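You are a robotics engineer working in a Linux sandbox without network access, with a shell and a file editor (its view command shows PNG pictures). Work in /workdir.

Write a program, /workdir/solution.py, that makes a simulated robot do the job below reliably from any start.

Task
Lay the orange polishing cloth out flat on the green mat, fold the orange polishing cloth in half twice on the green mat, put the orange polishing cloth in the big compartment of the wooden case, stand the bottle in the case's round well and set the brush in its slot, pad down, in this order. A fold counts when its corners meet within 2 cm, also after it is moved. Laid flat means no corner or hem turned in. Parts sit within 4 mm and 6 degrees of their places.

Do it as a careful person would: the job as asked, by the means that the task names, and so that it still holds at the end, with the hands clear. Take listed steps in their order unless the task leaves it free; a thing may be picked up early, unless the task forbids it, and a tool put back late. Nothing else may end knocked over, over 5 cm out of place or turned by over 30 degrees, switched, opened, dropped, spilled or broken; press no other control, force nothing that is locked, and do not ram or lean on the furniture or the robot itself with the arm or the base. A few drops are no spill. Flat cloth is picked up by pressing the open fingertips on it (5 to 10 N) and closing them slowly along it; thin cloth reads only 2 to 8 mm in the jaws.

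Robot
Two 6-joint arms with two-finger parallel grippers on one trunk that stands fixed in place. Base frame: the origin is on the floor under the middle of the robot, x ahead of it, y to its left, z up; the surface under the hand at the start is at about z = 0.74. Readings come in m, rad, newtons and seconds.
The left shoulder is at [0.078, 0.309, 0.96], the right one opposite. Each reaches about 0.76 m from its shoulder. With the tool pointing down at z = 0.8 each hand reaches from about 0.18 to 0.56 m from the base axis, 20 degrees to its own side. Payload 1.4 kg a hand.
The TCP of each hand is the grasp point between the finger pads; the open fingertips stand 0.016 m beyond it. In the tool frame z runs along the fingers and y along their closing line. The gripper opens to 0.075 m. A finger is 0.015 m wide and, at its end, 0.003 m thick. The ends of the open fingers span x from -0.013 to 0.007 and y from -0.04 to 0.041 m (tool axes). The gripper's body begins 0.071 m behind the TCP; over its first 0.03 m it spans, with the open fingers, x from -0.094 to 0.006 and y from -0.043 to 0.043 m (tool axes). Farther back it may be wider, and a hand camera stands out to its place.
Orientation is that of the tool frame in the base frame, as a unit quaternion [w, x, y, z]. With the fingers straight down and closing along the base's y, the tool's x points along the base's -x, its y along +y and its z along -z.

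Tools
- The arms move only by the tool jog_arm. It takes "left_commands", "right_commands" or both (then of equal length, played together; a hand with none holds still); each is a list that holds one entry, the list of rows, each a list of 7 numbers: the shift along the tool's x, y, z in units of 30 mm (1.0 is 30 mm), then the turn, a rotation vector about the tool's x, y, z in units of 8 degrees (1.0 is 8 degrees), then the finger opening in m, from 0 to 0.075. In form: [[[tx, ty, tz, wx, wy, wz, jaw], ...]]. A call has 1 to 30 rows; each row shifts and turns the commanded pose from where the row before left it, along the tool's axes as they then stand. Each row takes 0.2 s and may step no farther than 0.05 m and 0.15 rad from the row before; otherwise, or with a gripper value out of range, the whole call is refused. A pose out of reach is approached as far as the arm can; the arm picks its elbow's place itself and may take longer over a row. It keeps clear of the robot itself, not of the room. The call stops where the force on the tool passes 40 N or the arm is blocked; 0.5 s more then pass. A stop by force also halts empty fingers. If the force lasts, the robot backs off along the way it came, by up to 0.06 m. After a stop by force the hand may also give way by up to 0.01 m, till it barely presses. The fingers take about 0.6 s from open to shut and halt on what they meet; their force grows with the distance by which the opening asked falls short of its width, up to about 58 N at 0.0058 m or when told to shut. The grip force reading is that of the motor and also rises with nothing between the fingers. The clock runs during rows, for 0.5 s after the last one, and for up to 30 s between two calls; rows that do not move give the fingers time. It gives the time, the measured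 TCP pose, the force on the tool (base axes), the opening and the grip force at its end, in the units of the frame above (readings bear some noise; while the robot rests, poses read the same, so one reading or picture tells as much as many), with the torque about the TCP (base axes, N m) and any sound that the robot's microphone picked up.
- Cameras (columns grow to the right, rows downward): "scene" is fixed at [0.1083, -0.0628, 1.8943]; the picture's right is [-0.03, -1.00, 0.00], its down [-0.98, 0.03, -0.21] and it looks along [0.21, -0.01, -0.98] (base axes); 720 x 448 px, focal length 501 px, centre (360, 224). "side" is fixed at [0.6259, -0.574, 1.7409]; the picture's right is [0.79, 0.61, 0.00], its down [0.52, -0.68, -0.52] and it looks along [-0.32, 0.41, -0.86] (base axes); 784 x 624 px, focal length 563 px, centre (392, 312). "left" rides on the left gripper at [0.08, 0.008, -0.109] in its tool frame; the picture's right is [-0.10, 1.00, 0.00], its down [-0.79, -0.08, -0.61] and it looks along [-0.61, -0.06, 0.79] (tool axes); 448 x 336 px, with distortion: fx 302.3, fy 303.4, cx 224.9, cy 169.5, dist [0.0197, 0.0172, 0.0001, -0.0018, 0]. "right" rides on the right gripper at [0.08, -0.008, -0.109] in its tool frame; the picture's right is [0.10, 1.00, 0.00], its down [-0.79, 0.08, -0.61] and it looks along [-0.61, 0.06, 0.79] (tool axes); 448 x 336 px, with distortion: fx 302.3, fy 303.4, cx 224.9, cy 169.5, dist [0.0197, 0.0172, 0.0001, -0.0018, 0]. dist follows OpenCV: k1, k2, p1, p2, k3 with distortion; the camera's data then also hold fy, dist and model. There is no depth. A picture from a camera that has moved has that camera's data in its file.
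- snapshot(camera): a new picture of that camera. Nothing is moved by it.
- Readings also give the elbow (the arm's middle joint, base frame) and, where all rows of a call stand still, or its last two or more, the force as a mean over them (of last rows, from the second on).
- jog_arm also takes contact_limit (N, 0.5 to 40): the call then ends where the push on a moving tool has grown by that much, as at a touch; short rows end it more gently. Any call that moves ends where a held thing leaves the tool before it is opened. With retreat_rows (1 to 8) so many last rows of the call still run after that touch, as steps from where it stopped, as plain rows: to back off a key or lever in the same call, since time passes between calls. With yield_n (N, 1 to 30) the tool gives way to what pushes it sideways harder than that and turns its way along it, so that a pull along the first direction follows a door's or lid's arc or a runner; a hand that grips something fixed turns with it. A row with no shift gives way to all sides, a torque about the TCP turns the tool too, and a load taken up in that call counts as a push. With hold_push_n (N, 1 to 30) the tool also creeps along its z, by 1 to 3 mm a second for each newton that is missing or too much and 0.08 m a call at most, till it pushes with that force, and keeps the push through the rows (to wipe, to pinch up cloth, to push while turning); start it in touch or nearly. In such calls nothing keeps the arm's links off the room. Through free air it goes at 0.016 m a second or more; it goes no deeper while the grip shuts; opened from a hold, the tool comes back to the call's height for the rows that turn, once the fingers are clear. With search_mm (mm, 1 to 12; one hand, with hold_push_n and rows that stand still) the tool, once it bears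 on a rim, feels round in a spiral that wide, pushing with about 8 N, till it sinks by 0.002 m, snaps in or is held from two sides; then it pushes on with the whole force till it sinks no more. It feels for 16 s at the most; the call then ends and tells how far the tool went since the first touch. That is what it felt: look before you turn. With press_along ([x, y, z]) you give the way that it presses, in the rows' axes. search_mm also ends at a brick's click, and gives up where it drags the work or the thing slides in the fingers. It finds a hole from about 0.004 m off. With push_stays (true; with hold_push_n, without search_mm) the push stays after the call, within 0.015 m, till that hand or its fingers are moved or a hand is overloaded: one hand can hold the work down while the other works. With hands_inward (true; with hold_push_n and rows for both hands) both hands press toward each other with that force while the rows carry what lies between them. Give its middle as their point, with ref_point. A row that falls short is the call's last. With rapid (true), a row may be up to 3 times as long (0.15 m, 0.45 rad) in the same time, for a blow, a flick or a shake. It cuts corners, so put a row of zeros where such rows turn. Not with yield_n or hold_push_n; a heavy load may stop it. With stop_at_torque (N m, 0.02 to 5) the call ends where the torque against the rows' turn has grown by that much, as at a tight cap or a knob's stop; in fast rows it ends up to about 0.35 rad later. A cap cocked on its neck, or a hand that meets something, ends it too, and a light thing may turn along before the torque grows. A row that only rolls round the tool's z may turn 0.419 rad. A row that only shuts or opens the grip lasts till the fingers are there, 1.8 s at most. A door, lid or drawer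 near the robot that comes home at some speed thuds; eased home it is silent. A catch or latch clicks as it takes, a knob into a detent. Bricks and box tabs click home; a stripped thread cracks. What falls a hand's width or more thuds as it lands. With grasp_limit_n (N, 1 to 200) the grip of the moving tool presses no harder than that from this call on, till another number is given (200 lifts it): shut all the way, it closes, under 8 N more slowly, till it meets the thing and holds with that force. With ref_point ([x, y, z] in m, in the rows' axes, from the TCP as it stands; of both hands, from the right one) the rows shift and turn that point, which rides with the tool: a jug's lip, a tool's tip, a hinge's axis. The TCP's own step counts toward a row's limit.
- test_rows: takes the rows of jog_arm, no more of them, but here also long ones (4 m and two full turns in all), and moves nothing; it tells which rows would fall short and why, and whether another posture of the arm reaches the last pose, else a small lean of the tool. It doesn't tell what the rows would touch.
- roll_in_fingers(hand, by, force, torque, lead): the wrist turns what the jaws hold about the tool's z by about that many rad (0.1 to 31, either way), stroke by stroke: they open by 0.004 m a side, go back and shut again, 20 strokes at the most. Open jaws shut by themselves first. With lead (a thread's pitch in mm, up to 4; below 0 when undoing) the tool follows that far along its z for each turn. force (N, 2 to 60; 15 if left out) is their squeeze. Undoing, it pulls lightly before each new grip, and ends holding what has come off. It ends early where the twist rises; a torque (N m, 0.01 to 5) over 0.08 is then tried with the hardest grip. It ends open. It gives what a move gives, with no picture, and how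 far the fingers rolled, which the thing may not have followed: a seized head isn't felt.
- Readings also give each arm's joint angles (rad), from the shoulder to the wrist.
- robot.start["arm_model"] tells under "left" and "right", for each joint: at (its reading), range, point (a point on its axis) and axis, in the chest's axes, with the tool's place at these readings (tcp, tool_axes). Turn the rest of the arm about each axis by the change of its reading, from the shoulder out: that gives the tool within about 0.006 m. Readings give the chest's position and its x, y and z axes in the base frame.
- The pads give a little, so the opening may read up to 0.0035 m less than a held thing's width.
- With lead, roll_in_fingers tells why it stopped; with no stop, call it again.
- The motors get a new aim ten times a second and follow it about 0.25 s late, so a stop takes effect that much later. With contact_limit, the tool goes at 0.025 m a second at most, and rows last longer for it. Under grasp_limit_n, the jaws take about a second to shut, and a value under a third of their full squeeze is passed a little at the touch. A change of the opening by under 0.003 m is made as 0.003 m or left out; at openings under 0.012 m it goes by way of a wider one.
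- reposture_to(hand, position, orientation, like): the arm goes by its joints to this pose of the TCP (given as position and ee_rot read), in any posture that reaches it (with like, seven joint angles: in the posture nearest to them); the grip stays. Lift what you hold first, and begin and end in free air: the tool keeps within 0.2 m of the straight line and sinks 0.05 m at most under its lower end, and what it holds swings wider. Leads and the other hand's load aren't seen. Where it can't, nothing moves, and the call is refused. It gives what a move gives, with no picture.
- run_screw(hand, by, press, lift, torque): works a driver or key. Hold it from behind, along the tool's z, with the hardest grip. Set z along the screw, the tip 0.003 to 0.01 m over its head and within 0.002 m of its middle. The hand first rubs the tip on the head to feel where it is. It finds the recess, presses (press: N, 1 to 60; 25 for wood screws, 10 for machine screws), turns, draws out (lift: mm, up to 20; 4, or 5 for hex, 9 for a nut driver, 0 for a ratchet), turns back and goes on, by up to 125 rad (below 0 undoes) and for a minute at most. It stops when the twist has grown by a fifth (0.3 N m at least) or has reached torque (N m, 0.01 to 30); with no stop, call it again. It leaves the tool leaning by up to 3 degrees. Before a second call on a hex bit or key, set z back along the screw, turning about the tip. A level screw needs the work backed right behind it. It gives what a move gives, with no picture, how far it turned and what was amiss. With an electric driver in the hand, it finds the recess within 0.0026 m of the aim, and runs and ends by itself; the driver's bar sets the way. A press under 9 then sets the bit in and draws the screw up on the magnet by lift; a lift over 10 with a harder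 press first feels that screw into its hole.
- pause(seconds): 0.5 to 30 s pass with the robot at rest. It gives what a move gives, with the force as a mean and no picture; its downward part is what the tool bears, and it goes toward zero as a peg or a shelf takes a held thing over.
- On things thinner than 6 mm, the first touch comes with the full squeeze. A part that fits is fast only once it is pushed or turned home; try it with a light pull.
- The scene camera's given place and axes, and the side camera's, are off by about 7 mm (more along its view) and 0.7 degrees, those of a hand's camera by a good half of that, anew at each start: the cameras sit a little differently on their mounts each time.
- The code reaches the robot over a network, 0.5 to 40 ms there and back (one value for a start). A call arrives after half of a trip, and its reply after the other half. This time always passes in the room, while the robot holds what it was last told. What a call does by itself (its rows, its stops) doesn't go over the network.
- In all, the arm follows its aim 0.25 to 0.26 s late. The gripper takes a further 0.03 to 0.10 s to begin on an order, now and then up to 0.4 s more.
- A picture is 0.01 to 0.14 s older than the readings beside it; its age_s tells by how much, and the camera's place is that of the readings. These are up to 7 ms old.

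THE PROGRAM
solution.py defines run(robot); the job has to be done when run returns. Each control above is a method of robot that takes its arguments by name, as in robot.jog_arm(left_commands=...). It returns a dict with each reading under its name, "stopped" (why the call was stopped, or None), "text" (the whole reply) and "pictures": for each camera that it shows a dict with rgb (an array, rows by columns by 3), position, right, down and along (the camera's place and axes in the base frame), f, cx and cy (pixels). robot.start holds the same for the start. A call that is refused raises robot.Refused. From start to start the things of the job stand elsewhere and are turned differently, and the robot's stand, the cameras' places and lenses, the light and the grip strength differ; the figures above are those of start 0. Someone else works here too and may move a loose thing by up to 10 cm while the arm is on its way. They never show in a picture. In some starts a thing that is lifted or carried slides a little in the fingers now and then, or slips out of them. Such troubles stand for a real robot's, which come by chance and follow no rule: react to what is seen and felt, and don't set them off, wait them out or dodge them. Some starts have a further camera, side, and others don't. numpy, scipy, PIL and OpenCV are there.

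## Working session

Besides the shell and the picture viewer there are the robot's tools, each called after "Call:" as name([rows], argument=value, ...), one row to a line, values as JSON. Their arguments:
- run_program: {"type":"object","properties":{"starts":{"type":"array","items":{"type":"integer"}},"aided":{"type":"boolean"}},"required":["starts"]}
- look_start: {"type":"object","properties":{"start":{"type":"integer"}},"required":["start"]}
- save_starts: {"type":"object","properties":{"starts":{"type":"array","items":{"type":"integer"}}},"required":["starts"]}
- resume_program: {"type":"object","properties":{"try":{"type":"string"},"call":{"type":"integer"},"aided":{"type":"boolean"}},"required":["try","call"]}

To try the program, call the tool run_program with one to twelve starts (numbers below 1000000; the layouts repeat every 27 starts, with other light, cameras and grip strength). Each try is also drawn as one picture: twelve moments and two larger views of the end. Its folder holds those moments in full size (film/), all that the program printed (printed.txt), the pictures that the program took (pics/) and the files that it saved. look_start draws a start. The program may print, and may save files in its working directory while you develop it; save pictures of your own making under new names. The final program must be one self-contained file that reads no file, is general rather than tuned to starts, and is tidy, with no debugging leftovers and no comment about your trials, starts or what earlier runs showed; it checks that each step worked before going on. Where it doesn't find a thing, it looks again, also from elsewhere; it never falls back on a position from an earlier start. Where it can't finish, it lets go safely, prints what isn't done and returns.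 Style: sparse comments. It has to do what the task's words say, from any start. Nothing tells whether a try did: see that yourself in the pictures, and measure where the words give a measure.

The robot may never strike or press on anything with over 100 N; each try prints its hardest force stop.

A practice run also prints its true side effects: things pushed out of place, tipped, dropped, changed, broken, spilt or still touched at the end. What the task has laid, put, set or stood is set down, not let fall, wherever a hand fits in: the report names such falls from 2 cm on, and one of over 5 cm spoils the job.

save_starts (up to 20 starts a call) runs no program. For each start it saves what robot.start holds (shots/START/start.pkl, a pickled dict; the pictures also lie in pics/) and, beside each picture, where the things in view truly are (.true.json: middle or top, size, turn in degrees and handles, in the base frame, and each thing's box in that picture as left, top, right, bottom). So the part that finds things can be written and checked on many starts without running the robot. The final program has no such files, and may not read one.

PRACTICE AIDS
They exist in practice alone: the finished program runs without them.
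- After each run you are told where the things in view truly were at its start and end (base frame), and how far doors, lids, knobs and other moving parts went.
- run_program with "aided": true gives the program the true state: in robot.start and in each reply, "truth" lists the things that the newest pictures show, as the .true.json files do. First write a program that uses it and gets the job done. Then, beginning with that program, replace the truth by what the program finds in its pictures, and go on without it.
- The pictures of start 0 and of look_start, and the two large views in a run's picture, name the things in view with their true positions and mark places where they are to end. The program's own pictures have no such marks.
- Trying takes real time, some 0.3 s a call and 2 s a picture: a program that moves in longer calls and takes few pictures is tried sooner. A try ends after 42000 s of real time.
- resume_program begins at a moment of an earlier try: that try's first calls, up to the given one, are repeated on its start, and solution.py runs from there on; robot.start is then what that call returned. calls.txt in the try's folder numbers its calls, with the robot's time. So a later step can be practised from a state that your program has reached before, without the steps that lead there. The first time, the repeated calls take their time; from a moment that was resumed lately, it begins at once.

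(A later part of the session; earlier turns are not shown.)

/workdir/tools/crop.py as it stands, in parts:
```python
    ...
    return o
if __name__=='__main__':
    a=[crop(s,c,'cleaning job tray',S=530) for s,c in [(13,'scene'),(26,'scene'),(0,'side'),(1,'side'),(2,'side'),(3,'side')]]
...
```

```bash
cd /workdir; ls -R runs/003_start0 | head -60; cat runs/003_start0/calls.txt; grep -v "^left_\|^chest" runs/003_start0/printed.txt | cut -c1-260 | head -120
```

```text
runs/003_start0:
calls.txt
film
film.png
pics
printed.txt
solution.py

runs/003_start0/film:
00_0s.png
01_0s.png
02_2s.png
03_2s.png
04_11s.png
05_11s.png
06_13s.png
07_13s.png
08_15s.png
09_15s.png
10_15s.png
11_15s.png

runs/003_start0/pics:
000_left.json
000_left.png
000_right.json
000_right.png
000_scene.json
000_scene.png
000_side.json
000_side.png
002_right.json
002_right.png
003_scene.json
003_scene.png
007_right.json
007_right.png
009_right.json
009_right.png
012_right.json
012_right.png
013_side.json
013_side.png
015_right.json
015_right.png
016_side.json
016_side.png
017_scene.json
017_scene.png
019_right.json
019_right.png
020_side.json
020_side.png
021_scene.json
021_scene.png
022_left.json
022_left.png
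1 2.2 s jog_arm
2 2.2 s snapshot
3 2.2 s snapshot
4 2.9 s jog_arm
5 3.6 s jog_arm
6 4.7 s jog_arm
7 4.7 s snapshot
8 5.9 s jog_arm
9 5.9 s snapshot
10 11.4 s jog_arm
11 11.4 s snapshot
12 11.4 s snapshot
13 13.3 s jog_arm
14 13.3 s snapshot
15 13.4 s snapshot
16 13.4 s snapshot
17 14.7 s jog_arm
18 14.7 s snapshot
19 14.7 s snapshot
20 14.8 s snapshot
21 14.8 s snapshot
/workdir/runs/003_start0 ['.link', 'solution.py', 'printed.txt', 'pics']
['Refused', 'start']
dict_keys(['stopped', 'text', 'time', 'left_position', 'left_ee_rot', 'left_wrist_force', 'left_wrist_torque', 'left_grip_width', 'left_grasp_force', 'left_joint angles', 'left_elbow', 'right_position', 'right_ee_rot', 'right_wrist_force', 'right_wrist_torque'
GO [0.42, -0.42, 0.92] real 1.09 []
time: 2.2
right_position: [0.4177, -0.4229, 0.9201]
right_ee_rot: [-0.002, 0.003, 1.0, -0.005]
right_wrist_force: [-3.0, 1.0, -1.3]
right_wrist_torque: [-0.06, -0.01, -0.05]
right_grip_width: 0.0749
right_grasp_force: 0.1
right_joint angles: [-0.293, 0.597, 0.0, 1.285, 1.258, 1.581, -0.288]
right_elbow: [0.221, -0.3489, 1.1781]
right joints allow a turn about the tool's z of: [2.443, -1.745]
[{'name': 'orange polishing cloth', 'centre': [0.447, -0.444, 0.756], 'corners': [[0.484, -0.562, 0.755], [0.53, -0.51, 0.741], [0.454, -0.349, 0.745], [0.411, -0.342, 0.741]], 'top_z': 0.791, 'own_corners': [[0.411, -0.342, 0.741], [0.452, -0.416, 0.741], [0.
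snap right 0.33 dict_keys(['stopped', 'text', 'taken', 'truth', 'pictures']) taken
[{'name': 'orange polishing cloth', 'centre': [0.447, -0.444, 0.756], 'corners': [[0.484, -0.562, 0.755], [0.53, -0.51, 0.741], [0.454, -0.349, 0.745], [0.411, -0.342, 0.741]], 'top_z': 0.791, 'own_corners': [[0.411, -0.342, 0.741], [0.452, -0.416, 0.741], [0.
snap scene 0.37 dict_keys(['stopped', 'text', 'taken', 'truth', 'pictures']) taken
[{'name': 'orange polishing cloth', 'centre': [0.447, -0.444, 0.756], 'corners': [[0.484, -0.562, 0.755], [0.53, -0.51, 0.741], [0.454, -0.349, 0.745], [0.411, -0.342, 0.741]], 'top_z': 0.791, 'own_corners': [[0.411, -0.342, 0.741], [0.452, -0.416, 0.741], [0.
GO [0.42, -0.42, 0.92] real 0.35 []
time: 2.9
right_position: [0.4182, -0.4223, 0.9201]
right_ee_rot: [0.0, 0.003, 1.0, -0.005]
right_wrist_force: [-0.7, 0.9, -0.3]
right_mean force: [-1.3, 0.41, -0.3]
right_wrist_torque: [-0.07, 0.01, -0.04]
right_grip_width: 0.0749
right_grasp_force: 0.0
right_joint angles: [-0.291, 0.597, 0.0, 1.286, 1.257, 1.581, -0.286]
right_elbow: [0.2209, -0.348, 1.178]
right joints allow a turn about the tool's z of: [2.443, -1.745]
[{'name': 'orange polishing cloth', 'centre': [0.447, -0.444, 0.756], 'corners': [[0.484, -0.562, 0.755], [0.53, -0.51, 0.741], [0.454, -0.349, 0.745], [0.411, -0.342, 0.741]], 'top_z': 0.791, 'own_corners': [[0.411, -0.342, 0.741], [0.452, -0.416, 0.741], [0.
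GO [0.42, -0.42, 0.92] real 0.34 []
time: 3.6
right_position: [0.4182, -0.4223, 0.9201]
right_ee_rot: [0.0, 0.003, 1.0, -0.005]
right_wrist_force: [-0.4, -0.4, -0.2]
right_mean force: [-1.21, 0.5, -0.16]
right_wrist_torque: [-0.07, 0.01, -0.01]
right_grip_width: 0.0749
right_grasp_force: 0.1
right_joint angles: [-0.291, 0.597, 0.0, 1.286, 1.257, 1.581, -0.286]
right_elbow: [0.2209, -0.348, 1.178]
right joints allow a turn about the tool's z of: [2.443, -1.745]
[{'name': 'orange polishing cloth', 'centre': [0.447, -0.444, 0.756], 'corners': [[0.484, -0.562, 0.755], [0.53, -0.51, 0.741], [0.454, -0.349, 0.745], [0.411, -0.342, 0.741]], 'top_z': 0.791, 'own_corners': [[0.411, -0.342, 0.741], [0.452, -0.416, 0.741], [0.
GO [0.45, -0.44, 0.82] real 0.55 []
time: 4.7
right_position: [0.4482, -0.4397, 0.8187]
right_ee_rot: [-0.005, 0.001, 1.0, -0.003]
right_wrist_force: [-2.6, 0.5, 0.1]
right_wrist_torque: [0.0, 0.04, 0.0]
right_grip_width: 0.0749
right_grasp_force: 0.0
right_joint angles: [-0.309, 0.838, 0.0, 1.288, 1.023, 1.581, -0.307]
right_elbow: [0.2659, -0.366, 1.1371]
right joints allow a turn about the tool's z of: [2.443, -1.745]
[{'name': 'orange polishing cloth', 'centre': [0.447, -0.444, 0.756], 'corners': [[0.484, -0.562, 0.755], [0.53, -0.51, 0.741], [0.454, -0.349, 0.745], [0.411, -0.342, 0.741]], 'top_z': 0.791, 'own_corners': [[0.411, -0.342, 0.741], [0.452, -0.416, 0.741], [0.
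snap right 0.3 dict_keys(['stopped', 'text', 'taken', 'truth', 'pictures']) taken
[{'name': 'orange polishing cloth', 'centre': [0.447, -0.444, 0.756], 'corners': [[0.484, -0.562, 0.755], [0.53, -0.51, 0.741], [0.454, -0.349, 0.745], [0.411, -0.342, 0.741]], 'top_z': 0.791, 'own_corners': [[0.411, -0.342, 0.741], [0.452, -0.416, 0.741], [0.
GO [0.45, -0.44, 0.765] real 1.87 []
time: 5.9
right_position: [0.4515, -0.4407, 0.7671]
right_ee_rot: [0.001, 0.0, 1.0, -0.005]
right_wrist_force: [0.4, 0.0, -0.1]
right_wrist_torque: [0.0, 0.0, 0.01]
right_grip_width: 0.0749
right_grasp_force: 0.0
right_joint angles: [-0.309, 0.923, 0.0, 1.349, 0.866, 1.581, -0.307]
right_elbow: [0.28, -0.37, 1.119]
right joints allow a turn about the tool's z of: [2.443, -1.745]
[{'name': 'orange polishing cloth', 'centre': [0.448, -0.444, 0.751], 'corners': [[0.482, -0.564, 0.755], [0.531, -0.512, 0.741], [0.451, -0.343, 0.749], [0.421, -0.341, 0.756]], 'top_z': 0.778, 'own_corners': [[0.425, -0.334, 0.742], [0.447, -0.418, 0.74], [0
snap right 0.36 dict_keys(['stopped', 'text', 'taken', 'truth', 'pictures']) taken
[{'name': 'orange polishing cloth', 'centre': [0.448, -0.444, 0.751], 'corners': [[0.482, -0.564, 0.755], [0.531, -0.512, 0.741], [0.451, -0.343, 0.749], [0.421, -0.341, 0.756]], 'top_z': 0.778, 'own_corners': [[0.425, -0.334, 0.742], [0.447, -0.418, 0.74], [0
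GO [0.45, -0.44, 0.765] real 12.84 []
time: 11.4
right_position: [0.4511, -0.4395, 0.765]
right_ee_rot: [0.0, -0.001, 1.0, -0.001]
right_wrist_force: [0.5, 0.1, 1.7]
right_mean force: [0.49, -0.09, 0.17]
right_wrist_torque: [-0.01, 0.02, -0.02]
right_grip_width: 0.003
right_grasp_force: 21.2
right_joint angles: [-0.309, 0.929, 0.0, 1.347, 0.867, 1.573, -0.311]
right_elbow: [0.2801, -0.37, 1.118]
right joints allow a turn about the tool's z of: [2.443, -1.745]
[{'name': 'orange polishing cloth', 'centre': [0.448, -0.438, 0.752], 'corners': [[0.492, -0.544, 0.748], [0.53, -0.5, 0.741], [0.458, -0.345, 0.756], [0.416, -0.351, 0.767]], 'top_z': 0.789, 'own_corners': [[0.416, -0.351, 0.767], [0.445, -0.417, 0.74], [0.53
snap right 0.43 dict_keys(['stopped', 'text', 'taken', 'truth', 'pictures']) taken
[{'name': 'orange polishing cloth', 'centre': [0.448, -0.438, 0.752], 'corners': [[0.492, -0.544, 0.748], [0.53, -0.5, 0.741], [0.458, -0.345, 0.756], [0.416, -0.351, 0.767]], 'top_z': 0.789, 'own_corners': [[0.416, -0.351, 0.767], [0.445, -0.417, 0.74], [0.53
snap side 0.55 dict_keys(['stopped', 'text', 'taken', 'truth', 'pictures']) taken
[{'name': 'orange polishing cloth', 'centre': [0.448, -0.438, 0.752], 'corners': [[0.492, -0.544, 0.748], [0.53, -0.5, 0.741], [0.458, -0.345, 0.756], [0.416, -0.351, 0.767]], 'top_z': 0.789, 'own_corners': [[0.416, -0.351, 0.767], [0.445, -0.417, 0.74], [0.53
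GO [0.42, -0.3, 1.05] real 5.13 []
time: 13.3
right_position: [0.4258, -0.3278, 0.9899]
right_ee_rot: [-0.004, -0.001, 1.0, 0.003]
right_wrist_force: [-1.1, 0.0, -1.1]
right_wrist_torque: [0.03, -0.05, 0.03]
right_grip_width: 0.003
right_grasp_force: 20.8
right_joint angles: [-0.07, 0.585, 0.0, 1.03, 1.538, 1.567, -0.072]
right_elbow: [0.2249, -0.3109, 1.18]
right hand out of reach, approached as far as the arm can: row 7 (row 7: joint 4 at its end (1 is at the shoulder); short by 0.027 m and 0.0 rad)
right joints allow a turn about the tool's z of: [2.094, -2.094]
[{'name': 'orange polishing cloth', 'centre': [0.432, -0.328, 0.898], 'corners': [[0.517, -0.401, 0.832], [0.484, -0.287, 0.942], [0.402, -0.274, 0.793], [0.378, -0.331, 0.835]], 'top_z': 0.997, 'own_corners': [[0.484, -0.287, 0.942], [0.391, -0.292, 0.754], [
snap right 0.35 dict_keys(['stopped', 'text', 'taken', 'truth', 'pictures']) taken
[{'name': 'orange polishing cloth', 'centre': [0.432, -0.328, 0.898], 'corners': [[0.517, -0.401, 0.832], [0.484, -0.287, 0.942], [0.402, -0.274, 0.793], [0.378, -0.331, 0.835]], 'top_z': 0.997, 'own_corners': [[0.484, -0.287, 0.942], [0.391, -0.292, 0.754], [
snap side 0.55 dict_keys(['stopped', 'text', 'taken', 'truth', 'pictures']) taken
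[{'name': 'orange polishing cloth', 'centre': [0.432, -0.328, 0.898], 'corners': [[0.514, -0.404, 0.833], [0.486, -0.289, 0.943], [0.402, -0.275, 0.793], [0.376, -0.324, 0.814]], 'top_z': 0.997, 'own_corners': [[0.486, -0.289, 0.943], [0.389, -0.293, 0.754], [
snap scene 0.41 dict_keys(['stopped', 'text', 'taken', 'truth', 'pictures']) taken
[{'name': 'orange polishing cloth', 'centre': [0.432, -0.329, 0.898], 'corners': [[0.511, -0.407, 0.832], [0.488, -0.291, 0.944], [0.402, -0.277, 0.793], [0.376, -0.325, 0.814]], 'top_z': 0.997, 'own_corners': [[0.488, -0.291, 0.944], [0.388, -0.294, 0.754], [
GO [0.42, -0.15, 1.05] real 3.21 []
time: 14.7
right_position: [0.4238, -0.2175, 0.9914]
right_ee_rot: [0.004, -0.001, 1.0, 0.002]
right_wrist_force: [-3.7, -1.5, -1.7]
right_wrist_torque: [0.02, -0.08, 0.0]
right_grip_width: 0.003
right_grasp_force: 21.1
right_joint angles: [0.199, 0.59, 0.0, 1.009, 1.532, 1.569, 0.197]
right_elbow: [0.2241, -0.2669, 1.179]
right hand out of reach, approached as far as the arm can: row 4 (row 4: joint 4 at its end (1 is at the shoulder); short by 0.04 m and 0.0 rad)
```

View /workdir/runs/003_start0/film.png

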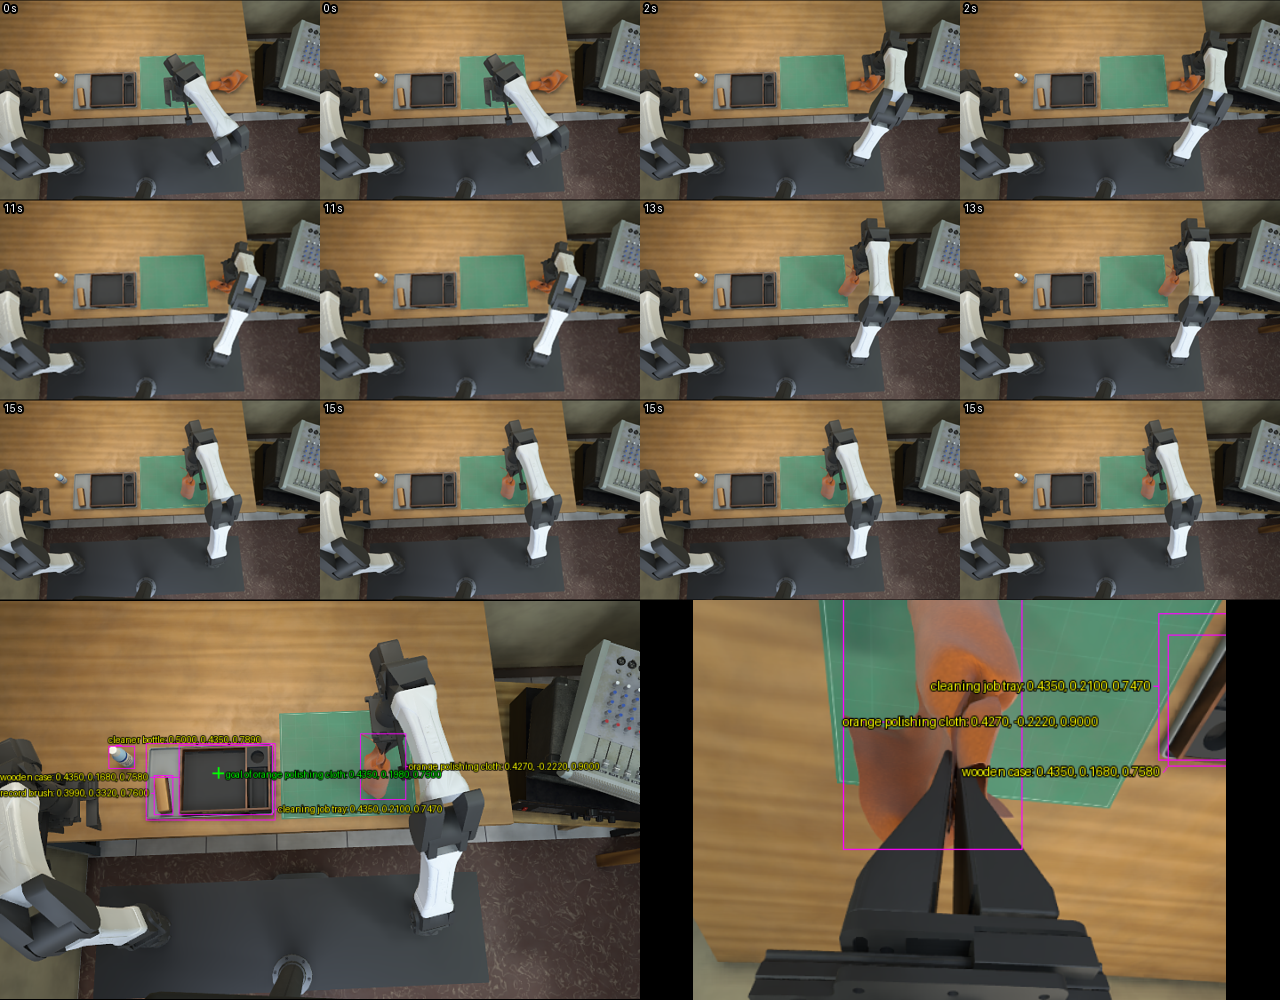

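```bash
cd /workdir; cat > tools/tile.py <<'E'
import sys, cv2, numpy as np, glob, os
def tile(files,out,cols=4,W=400,H=None):
    ims=[]
    for f in files:
        im=cv2.imread(f) if isinstance(f,str) else f
        h=H or int(W*0.75)
        s=min(W/im.shape[1],h/im.shape[0])
        im=cv2.resize(im,None,fx=s,fy=s,interpolation=cv2.INTER_AREA if s<1 else cv2.INTER_CUBIC)
        c=np.zeros((h,W,3),np.uint8); c[:im.shape[0],:im.shape[1]]=im[:h,:W]
        if isinstance(f,str): cv2.putText(c,os.path.basename(f)[:-4],(4,14),0,0.45,(0,255,255),1)
        ims.append(c)
    while len(ims)%cols: ims.append(np.zeros_like(ims[0]))
    cv2.imwrite(out,np.vstack([np.hstack(ims[i:i+cols]) for i in range(0,len(ims),cols)]))
if __name__=='__main__':
    cols=int(sys.argv[1]);W=int(sys.argv[2])
    tile(sys.argv[3:],'/workdir/view/t.png',cols,W)
E
cd runs/003_start0/pics; python3 /workdir/tools/tile.py 3 520 002_right.png 007_right.png 009_right.png 012_right.png 013_side.png 016_side.png 019_right.png 020_side.png 022_left.png; cat 002_right.json
```

```text
{"position": [0.3389, -0.4279, 1.0292], "right": [-0.0934, 0.9956, -0.0119], "down": [0.7889, 0.0813, 0.6093], "along": [0.6075, 0.0474, -0.7929], "f": 302.3, "cx": 224.9, "cy": 169.5, "fy": 303.4, "dist": [0.0197, 0.0172, 0.0001, -0.0018, 0], "model": "radial", "age_s": 0.137}
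```

View /workdir/view/t.png

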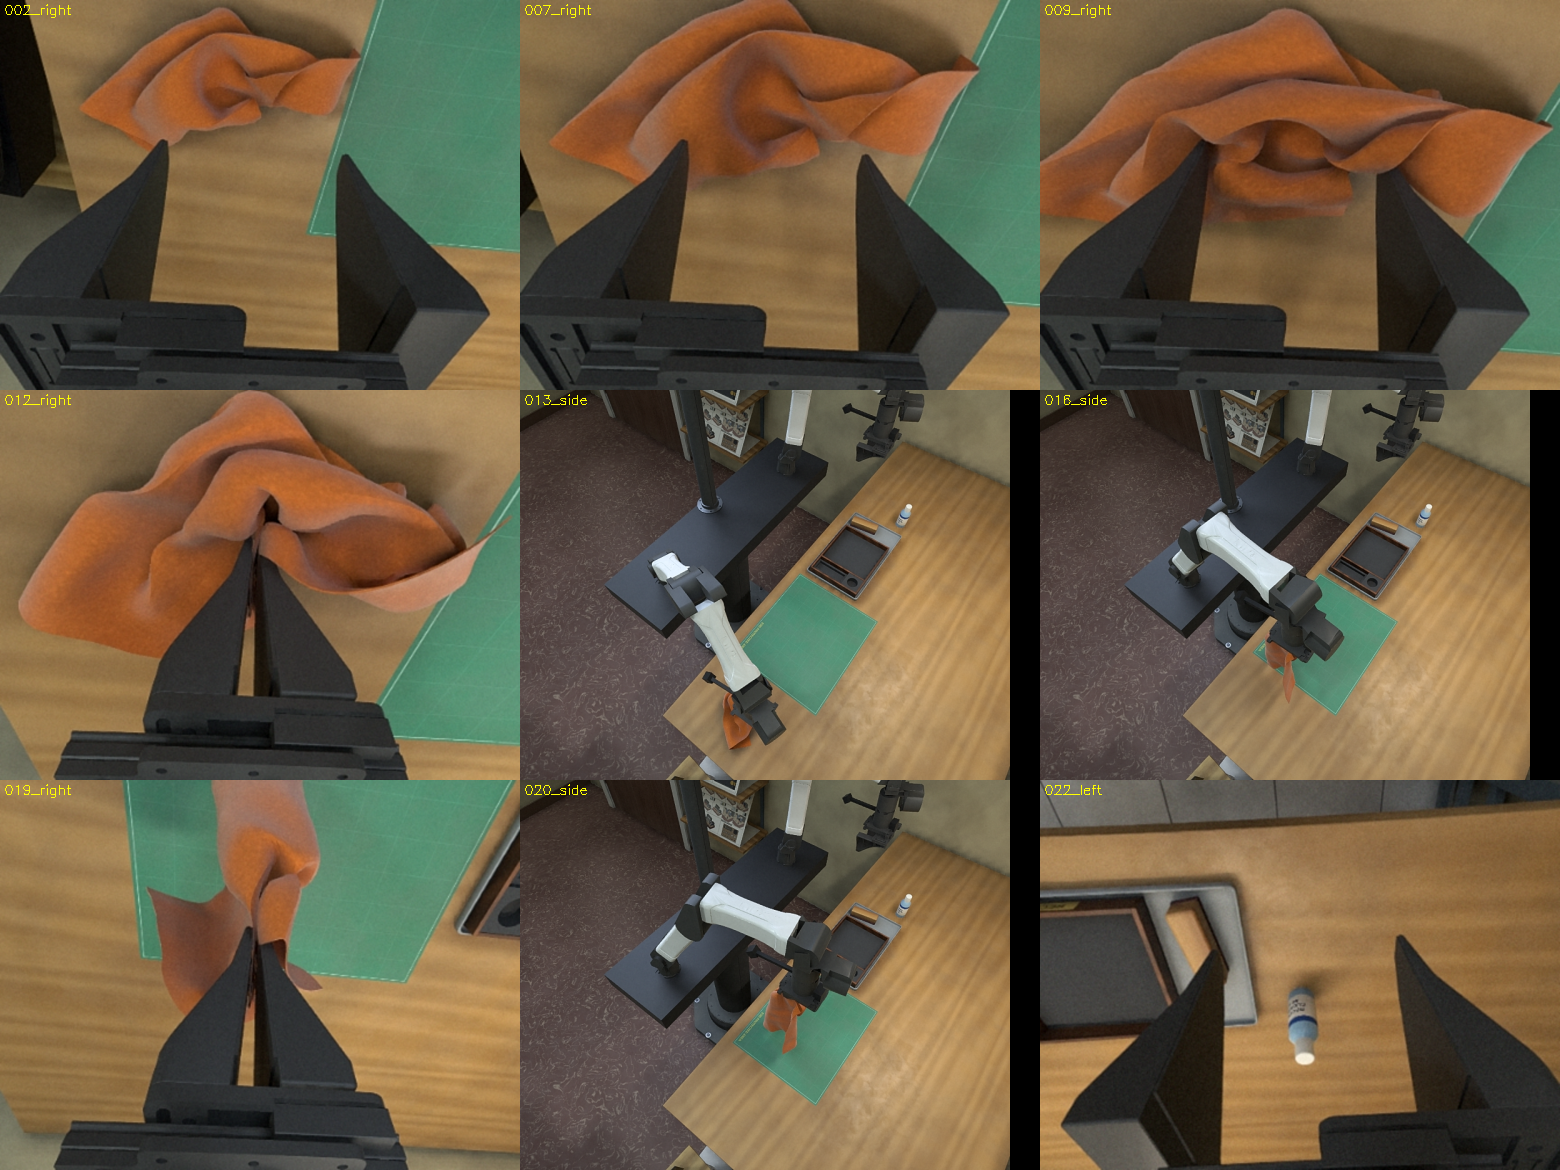

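```bash
cd /workdir; mkdir -p src; python3 - <<'E'
import pickle,numpy as np
np.set_printoptions(precision=4,suppress=True,linewidth=150)
from scipy.spatial.transform import Rotation as Rot
for s in (0,5,17,30):
  d=pickle.load(open(f'shots/{s}/start.pkl','rb'))
  for h in ('left','right'):
    m=d['arm_model'][h]
    idx=[0,1,3,4,5,6]
    at=np.array(m['at'])[idx];P=np.array(m['point'])[idx];A=np.array(m['axis'])[idx]
    tcp=np.array(m['tcp']);T=np.array(m['tool_axes']).T
    # move to q = (0,0,pi/2,pi/2,pi/2,0)
    q=np.array([0,0,np.pi/2,np.pi/2,np.pi/2,0])
    R=np.eye(3);t=np.zeros(3);out=[]
    for i in range(6):
        out.append((R@P[i]+t,R@A[i]))
        Ri=Rot.from_rotvec(A[i]/np.linalg.norm(A[i])*(q[i]-at[i])).as_matrix()
        t=t+R@(P[i]-Ri@P[i]);R=R@Ri
    print(s,h,d['chest position'],d['chest axes'])
    if s in(0,17):
      for p,a in out: print('  ',p,a)
    print('  tcp',R@tcp+t,(R@T).ravel())
    c=d['pictures'][h]
    Rt=Rot.from_quat(np.roll(d[h+'_ee_rot'],-1)).as_matrix()
    print('  cam',Rt.T@(c['position']-d[h+'_position']),(Rt.T@np.array([c['right'],c['down'],c['along']]).T).ravel(),c['f'],c['fy'],c['cx'],c['cy'],c['dist'])
E
```

```text
0 left [-0.0, 0.0, 0.96] [[1.0, -0.0004, 0.0], [0.0004, 1.0, 0.0], [0.0, 0.0, 1.0]]
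   [ 0.06    0.3    -0.0409] [ 0.  0. -1.]
   [0.08 0.3  0.  ] [-0.  1.  0.]
   [0.08  0.3   0.264] [-0.  1.  0.]
   [0.325 0.3   0.324] [-0.  1. -0.]
   [0.3645 0.3    0.25  ] [1.     0.     0.0001]
   [0.325  0.3    0.2147] [-0.0001  0.      1.    ]
  tcp [0.281  0.3    0.0837] [-1.     -0.      0.0001 -0.0001  1.     -0.     -0.0002  0.     -1.    ]
  cam [ 0.0801  0.0077 -0.1105] [-0.096  -0.7877 -0.6085  0.9954 -0.075  -0.06    0.0017 -0.6115  0.7912] 302.3 303.4 224.9 169.5 [ 0.0197  0.0172  0.0001 -0.0018  0.    ]
0 right [-0.0, 0.0, 0.96] [[1.0, -0.0004, 0.0], [0.0004, 1.0, 0.0], [0.0, 0.0, 1.0]]
   [ 0.06   -0.3    -0.0409] [0. 0. 1.]
   [ 0.08 -0.3   0.  ] [-0.  1.  0.]
   [ 0.08  -0.3    0.264] [-0.  1. -0.]
   [ 0.325  -0.2999  0.324 ] [-0.  1.  0.]
   [ 0.3645 -0.3     0.25  ] [-1.     -0.     -0.0001]
   [ 0.325  -0.3     0.2147] [ 0.0001 -0.0001 -1.    ]
  tcp [ 0.281  -0.3     0.0837] [-1.      0.      0.0001  0.      1.     -0.0001 -0.     -0.0001 -1.    ]
  cam [ 0.079  -0.0066 -0.1087] [ 0.0989 -0.787  -0.6091  0.9951  0.0794  0.0589  0.0021 -0.6119  0.791 ] 302.3 303.4 224.9 169.5 [ 0.0197  0.0172  0.0001 -0.0018  0.    ]
5 left [0.0, 0.0001, 0.96] [[1.0, -0.0004, 0.0], [0.0004, 1.0, 0.0], [0.0, 0.0, 1.0]]
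  tcp [0.281  0.3    0.0837] [-1.      0.      0.0001  0.0001  1.      0.0001 -0.0001  0.0001 -1.    ]
  cam [ 0.0802  0.0078 -0.1102] [-0.0952 -0.7877 -0.6087  0.9954 -0.0739 -0.0601  0.0025 -0.6117  0.7911] 302.3 303.4 224.9 169.5 [ 0.0197  0.0172  0.0001 -0.0018  0.    ]
5 right [0.0, 0.0001, 0.96] [[1.0, -0.0004, 0.0], [0.0004, 1.0, 0.0], [0.0, 0.0, 1.0]]
  tcp [ 0.281  -0.3     0.0837] [-1.     -0.      0.0002 -0.      1.      0.     -0.0002  0.     -1.    ]
  cam [ 0.0789 -0.0065 -0.1088] [ 0.0987 -0.7877 -0.6082  0.9951  0.0794  0.0585  0.0022 -0.611   0.7917] 302.3 303.4 224.9 169.5 [ 0.0197  0.0172  0.0001 -0.0018  0.    ]
17 left [-0.0001, 0.0001, 0.96] [[1.0, -0.0004, 0.0], [0.0004, 1.0, 0.0], [0.0, 0.0, 1.0]]
   [ 0.06    0.3    -0.0409] [ 0.  0. -1.]
   [0.08 0.3  0.  ] [0. 1. 0.]
   [0.0801 0.3    0.264 ] [ 0.  1. -0.]
   [0.325  0.2999 0.324 ] [ 0.  1. -0.]
   [0.3645 0.3    0.25  ] [1.     0.     0.0001]
   [0.325  0.3    0.2147] [-0.0001 -0.0001  1.    ]
  tcp [0.281  0.3    0.0836] [-1.      0.0001  0.0001  0.      1.      0.0001 -0.0001  0.0001 -1.    ]
  cam [ 0.0803  0.0076 -0.1102] [-0.0968 -0.7847 -0.6122  0.9953 -0.0754 -0.0605  0.0013 -0.6151  0.7885] 302.3 303.4 224.9 169.5 [ 0.0197  0.0172  0.0001 -0.0018  0.    ]
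17 right [-0.0001, 0.0001, 0.96] [[1.0, -0.0004, 0.0], [0.0004, 1.0, 0.0], [0.0, 0.0, 1.0]]
   [ 0.06   -0.3    -0.0409] [0. 0. 1.]
   [ 0.08 -0.3   0.  ] [-0.  1.  0.]
   [ 0.08   -0.3     0.2641] [-0.  1.  0.]
   [ 0.3251 -0.2999  0.324 ] [-0.  1.  0.]
   [ 0.3645 -0.3     0.25  ] [-1. -0. -0.]
   [ 0.325  -0.3     0.2147] [-0.     -0.0001 -1.    ]
  tcp [ 0.281  -0.3     0.0837] [-1.     -0.     -0.      0.      1.     -0.0001  0.     -0.0001 -1.    ]
  cam [ 0.0791 -0.007  -0.109 ] [ 0.0972 -0.7856 -0.611   0.9953  0.0778  0.0584  0.0017 -0.6138  0.7894] 302.3 303.4 224.9 169.5 [ 0.0197  0.0172  0.0001 -0.0018  0.    ]
30 left [0.0002, 0.0, 0.9599] [[1.0, -0.0004, 0.0], [0.0004, 1.0, 0.0], [0.0, 0.0, 1.0]]
  tcp [0.281  0.3    0.0838] [-1.     -0.      0.0001 -0.0001  1.     -0.     -0.0001 -0.     -1.    ]
  cam [ 0.0804  0.0078 -0.1102] [-0.0973 -0.787  -0.6091  0.9952 -0.0776 -0.0588 -0.001  -0.612   0.7909] 302.3 303.4 224.9 169.5 [ 0.0197  0.0172  0.0001 -0.0018  0.    ]
30 right [0.0002, 0.0, 0.9599] [[1.0, -0.0004, 0.0], [0.0004, 1.0, 0.0], [0.0, 0.0, 1.0]]
  tcp [ 0.281  -0.3     0.0837] [-1.     -0.0001 -0.0001 -0.0001  1.      0.      0.0001 -0.0001 -1.    ]
  cam [ 0.0791 -0.007  -0.1092] [ 0.0988 -0.7873 -0.6086  0.9951  0.0791  0.0592  0.0016 -0.6115  0.7912] 302.3 303.4 224.9 169.5 [ 0.0197  0.0172  0.0001 -0.0018  0.    ]
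```

```bash
cd /workdir; cat > src/kin0.py <<'E'
import numpy as np
from scipy.spatial.transform import Rotation as Rot
DOWN=np.diag([-1.,1.,-1.])
def rot(v): return Rot.from_rotvec(v).as_matrix()
Q0=np.array([0,0,np.pi/2,np.pi/2,np.pi/2,0])
LO=np.array([-2.58,-1.535,0.035,-1.535,0.035,-2.059]);HI=np.array([3.019,2.059,3.054,1.535,3.106,2.059])
def geom(h):
    s=1 if h=='left' else -1
    y=0.3*s
    P=np.array([[0.06,y,-0.0409],[0.08,y,0],[0.08,y,0.264],[0.325,y,0.324],[0.3645,y,0.25],[0.325,y,0.2147]])+[0,0,0.96]
    A=np.array([[0,0,-s],[0,1,0],[0,1,0],[0,1,0],[s,0,0],[0,0,s]],float)
    return P,A,np.array([0.281,y,0.0837+0.96])
def fk(h,q):
    P,A,tcp=geom(h);R=np.eye(3);t=np.zeros(3)
    for i in range(6):
        Ri=rot(A[i]*(q[i]-Q0[i]));t=t+R@(P[i]-Ri@P[i]);R=R@Ri
    return R@tcp+t,R@DOWN
def ik(h,p,R):
    s=1 if h=='left' else -1
    W=p+R@np.array([-0.044,0,-0.1663])-[0.06,0.3*s,0.96]
    yaw=np.arctan2(W[1],W[0])
    Rl=rot([0,0,-yaw])@R@DOWN.T     # = Ry(pitch) Rx(a) Rz(b)
    pitch,a,b=Rot.from_matrix(Rl).as_euler('YXZ')
    r=np.hypot(W[0],W[1])-0.02-0.074*np.sin(pitch);z=W[2]+0.074*np.cos(pitch)
    L1,L2=0.264,np.hypot(0.245,0.06)
    c=(r*r+z*z-L1*L1-L2*L2)/(2*L1*L2)
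    if abs(c)>1: return None
    e=np.arccos(c)
    q2=np.arctan2(r,z)-np.arctan2(L2*np.sin(e),L1+L2*np.cos(e))
    d3=e-np.arctan2(0.245,0.06)
    return np.array([-s*yaw,q2,d3+np.pi/2,pitch-q2-d3+np.pi/2,s*a+np.pi/2,s*b])
if __name__=='__main__':
    rng=np.random.default_rng(0)
    for h in('left','right'):
        for k in range(3):
            q=Q0+rng.normal(size=6)*0.3
            p,R=fk(h,q);print(np.round(ik(h,p,R)-q,4))
    for z in (0.755,0.85,0.95,1.05,1.15,1.25):
      for tilt in (-45,-30,-15,0,15,30,45,60,75,90):
        ok=[]
        for r in np.arange(0.05,0.9,0.005):
            q=ik('right',np.array([0.06+r,-0.3,z]),rot([0,-np.radians(tilt),0])@DOWN)
            if q is not None and (q>LO+0.03).all() and (q<HI-0.03).all() and q[2]>0.55: ok.append(r)
        if ok: print(f'z={z} tilt={tilt}: {ok[0]:.3f}-{ok[-1]:.3f}',end=' | ')
      print()
E
python3 src/kin0.py
```

```text
[-0.     -0.1022  0.0924  0.0097  0.     -0.    ]
[-0.      0.1998 -0.2797  0.0799  0.     -0.    ]
[ 0.      0.3936 -0.4646  0.0709  0.     -0.    ]
[ 0.     -0.3566  0.4064 -0.0499  0.     -0.    ]
[ 0.      0.2834 -0.3393  0.0559  0.      0.    ]
[-0.     -0.0283  0.0259  0.0024 -0.     -0.    ]
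z=0.755 tilt=-45: 0.050-0.380 | z=0.755 tilt=-30: 0.050-0.425 | z=0.755 tilt=-15: 0.050-0.460 | z=0.755 tilt=0: 0.065-0.480 | z=0.755 tilt=15: 0.090-0.505 | z=0.755 tilt=30: 0.120-0.535 | z=0.755 tilt=45: 0.150-0.560 | z=0.755 tilt=60: 0.200-0.585 | z=0.755 tilt=75: 0.325-0.595 | z=0.755 tilt=90: 0.445-0.595 | 
z=0.85 tilt=-45: 0.050-0.325 | z=0.85 tilt=-30: 0.050-0.380 | z=0.85 tilt=-15: 0.050-0.430 | z=0.85 tilt=0: 0.050-0.465 | z=0.85 tilt=15: 0.050-0.490 | z=0.85 tilt=30: 0.050-0.520 | z=0.85 tilt=45: 0.090-0.555 | z=0.85 tilt=60: 0.160-0.585 | z=0.85 tilt=75: 0.205-0.605 | z=0.85 tilt=90: 0.390-0.615 | 
z=0.95 tilt=-30: 0.145-0.200 | z=0.95 tilt=-15: 0.085-0.325 | z=0.95 tilt=0: 0.050-0.410 | z=0.95 tilt=15: 0.050-0.450 | z=0.95 tilt=30: 0.050-0.485 | z=0.95 tilt=45: 0.090-0.525 | z=0.95 tilt=60: 0.125-0.565 | z=0.95 tilt=75: 0.150-0.595 | z=0.95 tilt=90: 0.200-0.620 | 
z=1.05 tilt=15: 0.100-0.360 | z=1.05 tilt=30: 0.050-0.425 | z=1.05 tilt=45: 0.090-0.470 | z=1.05 tilt=60: 0.125-0.520 | z=1.05 tilt=75: 0.150-0.565 | z=1.05 tilt=90: 0.170-0.600 | 
z=1.15 tilt=30: 0.170-0.275 | z=1.15 tilt=45: 0.090-0.380 | z=1.15 tilt=60: 0.125-0.450 | z=1.15 tilt=75: 0.150-0.510 | z=1.15 tilt=90: 0.170-0.565 | 
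z=1.25 tilt=60: 0.125-0.320 | z=1.25 tilt=75: 0.150-0.420 | z=1.25 tilt=90: 0.170-0.495 | 
```

```bash
cd /workdir; sed -i 's/-0.02-0.074\*np.sin(pitch)/-0.02+0.074*np.sin(pitch)/' src/kin0.py; python3 src/kin0.py
```

```text
[-0.  0.  0. -0.  0. -0.]
[-0.  0. -0.  0.  0. -0.]
[ 0.  0. -0.  0.  0. -0.]
[ 0. -0.  0. -0.  0. -0.]
[ 0. -0.  0. -0.  0.  0.]
[-0. -0.  0. -0. -0. -0.]
z=0.755 tilt=-45: 0.050-0.275 | z=0.755 tilt=-30: 0.050-0.350 | z=0.755 tilt=-15: 0.050-0.425 | z=0.755 tilt=0: 0.065-0.480 | z=0.755 tilt=15: 0.125-0.545 | z=0.755 tilt=30: 0.195-0.610 | z=0.755 tilt=45: 0.255-0.665 | z=0.755 tilt=60: 0.325-0.710 | z=0.755 tilt=75: 0.470-0.740 | z=0.755 tilt=90: 0.590-0.740 | 
z=0.85 tilt=-45: 0.050-0.220 | z=0.85 tilt=-30: 0.050-0.305 | z=0.85 tilt=-15: 0.050-0.390 | z=0.85 tilt=0: 0.050-0.465 | z=0.85 tilt=15: 0.050-0.530 | z=0.85 tilt=30: 0.070-0.595 | z=0.85 tilt=45: 0.140-0.660 | z=0.85 tilt=60: 0.290-0.710 | z=0.85 tilt=75: 0.350-0.750 | z=0.85 tilt=90: 0.535-0.765 | 
z=0.95 tilt=-30: 0.070-0.125 | z=0.95 tilt=-15: 0.050-0.290 | z=0.95 tilt=0: 0.050-0.410 | z=0.95 tilt=15: 0.050-0.490 | z=0.95 tilt=30: 0.050-0.560 | z=0.95 tilt=45: 0.090-0.630 | z=0.95 tilt=60: 0.160-0.690 | z=0.95 tilt=75: 0.220-0.740 | z=0.95 tilt=90: 0.350-0.765 | 
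z=1.05 tilt=15: 0.135-0.400 | z=1.05 tilt=30: 0.085-0.495 | z=1.05 tilt=45: 0.090-0.575 | z=1.05 tilt=60: 0.125-0.650 | z=1.05 tilt=75: 0.160-0.710 | z=1.05 tilt=90: 0.225-0.750 | 
z=1.15 tilt=30: 0.240-0.350 | z=1.15 tilt=45: 0.115-0.485 | z=1.15 tilt=60: 0.125-0.575 | z=1.15 tilt=75: 0.150-0.655 | z=1.15 tilt=90: 0.170-0.710 | 
z=1.25 tilt=60: 0.135-0.445 | z=1.25 tilt=75: 0.150-0.560 | z=1.25 tilt=90: 0.170-0.645 | 
```

```bash
cd /workdir; sed -n '1,/^if __name__/p' src/kin0.py | head -n -1 > src/k.py; cat > src/exp_cal.py <<'E'
import pickle,time
def quat(q): return Rot.from_quat([q[1],q[2],q[3],q[0]]).as_matrix()
def reach(h,p,R,m=0.06):
    q=ik(h,p,R)
    return q is not None and (q>LO+m).all() and (q<HI-m).all() and q[2]>0.55
def rows_between(p0,R0,p1,R1,jaw,step=0.045,turn=0.14):
    rv=Rot.from_matrix(R0.T@R1).as_rotvec()
    n=int(max(1,np.ceil(np.linalg.norm(p1-p0)/step),np.ceil(np.linalg.norm(rv)/turn)))
    out=[];R=R0
    for i in range(n):
        out.append(list(R.T@(p1-p0)/n/0.03)+list(np.degrees(rv/n)/8)+[jaw])
        R=R@Rot.from_rotvec(rv/n).as_matrix()
    return [[float(x) for x in r] for r in out]
def run(robot):
    s=robot.start
    mat=np.array([x for x in s['truth'] if x['name']=='green mat'][0]['top'])
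    st={h:(np.array(s[h+'_position']),quat(s[h+'_ee_rot'])) for h in('left','right')}
    def go(h,p,R,jaw):
        rows=rows_between(*st[h],p,R,jaw)+[[0,0,0,0,0,0,jaw]]*2
        for i in range(0,len(rows),30):
            r=robot.jog_arm(**{h+'_commands':[rows[i:i+30]]})
        st[h]=(p,R)
        if r['stopped'] or 'out of reach' in r['text']:
            print('STOP',r['stopped'],[l for l in r['text'].split('\n') if 'reach' in l]);st[h]=(np.array(r[h+'_position']),quat(r[h+'_ee_rot']))
        return r
    rng=np.random.default_rng(int(abs(s['left_position'][0]*1e4)))
    log=[]
    park={'left':np.array([0.28,0.43,0.97]),'right':np.array([0.28,-0.43,0.97])}
    go('right',park['right'],DOWN,0.075)
    log.append(('scene',robot.snapshot(camera='scene')['pictures']['scene']))
    log.append(('side',robot.snapshot(camera='side')['pictures']['side']))
    for h in('right','left'):
        n=0
        while n<28:
            p=np.array([rng.uniform(0.22,0.55),mat[1]+rng.uniform(-0.25,0.3),rng.uniform(0.86,1.1)])
            if abs(p[1]-park['left' if h=='right' else 'right'][1])<0.3: continue
            R=rot([0,0,rng.uniform(-1.4,1.4)])@rot([rng.uniform(-.4,.4),rng.uniform(-0.6,0.5),0])@DOWN
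            if not all(reach(h,st[h][0]*(1-t)+p*t,st[h][1]@rot(Rot.from_matrix(st[h][1].T@R).as_rotvec()*t)) for t in np.linspace(0.1,1,10)): continue
            c=p+R@[0.08,0,-0.109];a=R@np.array([-0.42,0,0.9])
            hit=c+a*(0.74-c[2])/a[2]
            if a[2]>-0.55 or np.abs(hit-mat).max()>0.09 or c[2]<0.98: continue
            jaw=0.075 if n<20 else 0.0
            r=go(h,p,R,jaw)
            pic=robot.snapshot(camera=h)['pictures'][h]
            log.append((h,pic,{k:v for k,v in r.items() if k not in('pictures','truth')},p,R))
            n+=1
        go(h,np.array([0.3,st[h][0][1],0.97]),DOWN,0.075)
        go(h,park[h],DOWN,0.075)
    pickle.dump((mat,log),open('cal.pkl','wb'))
E
cat src/k.py src/exp_cal.py > solution.py
```

```text
(no output)
```

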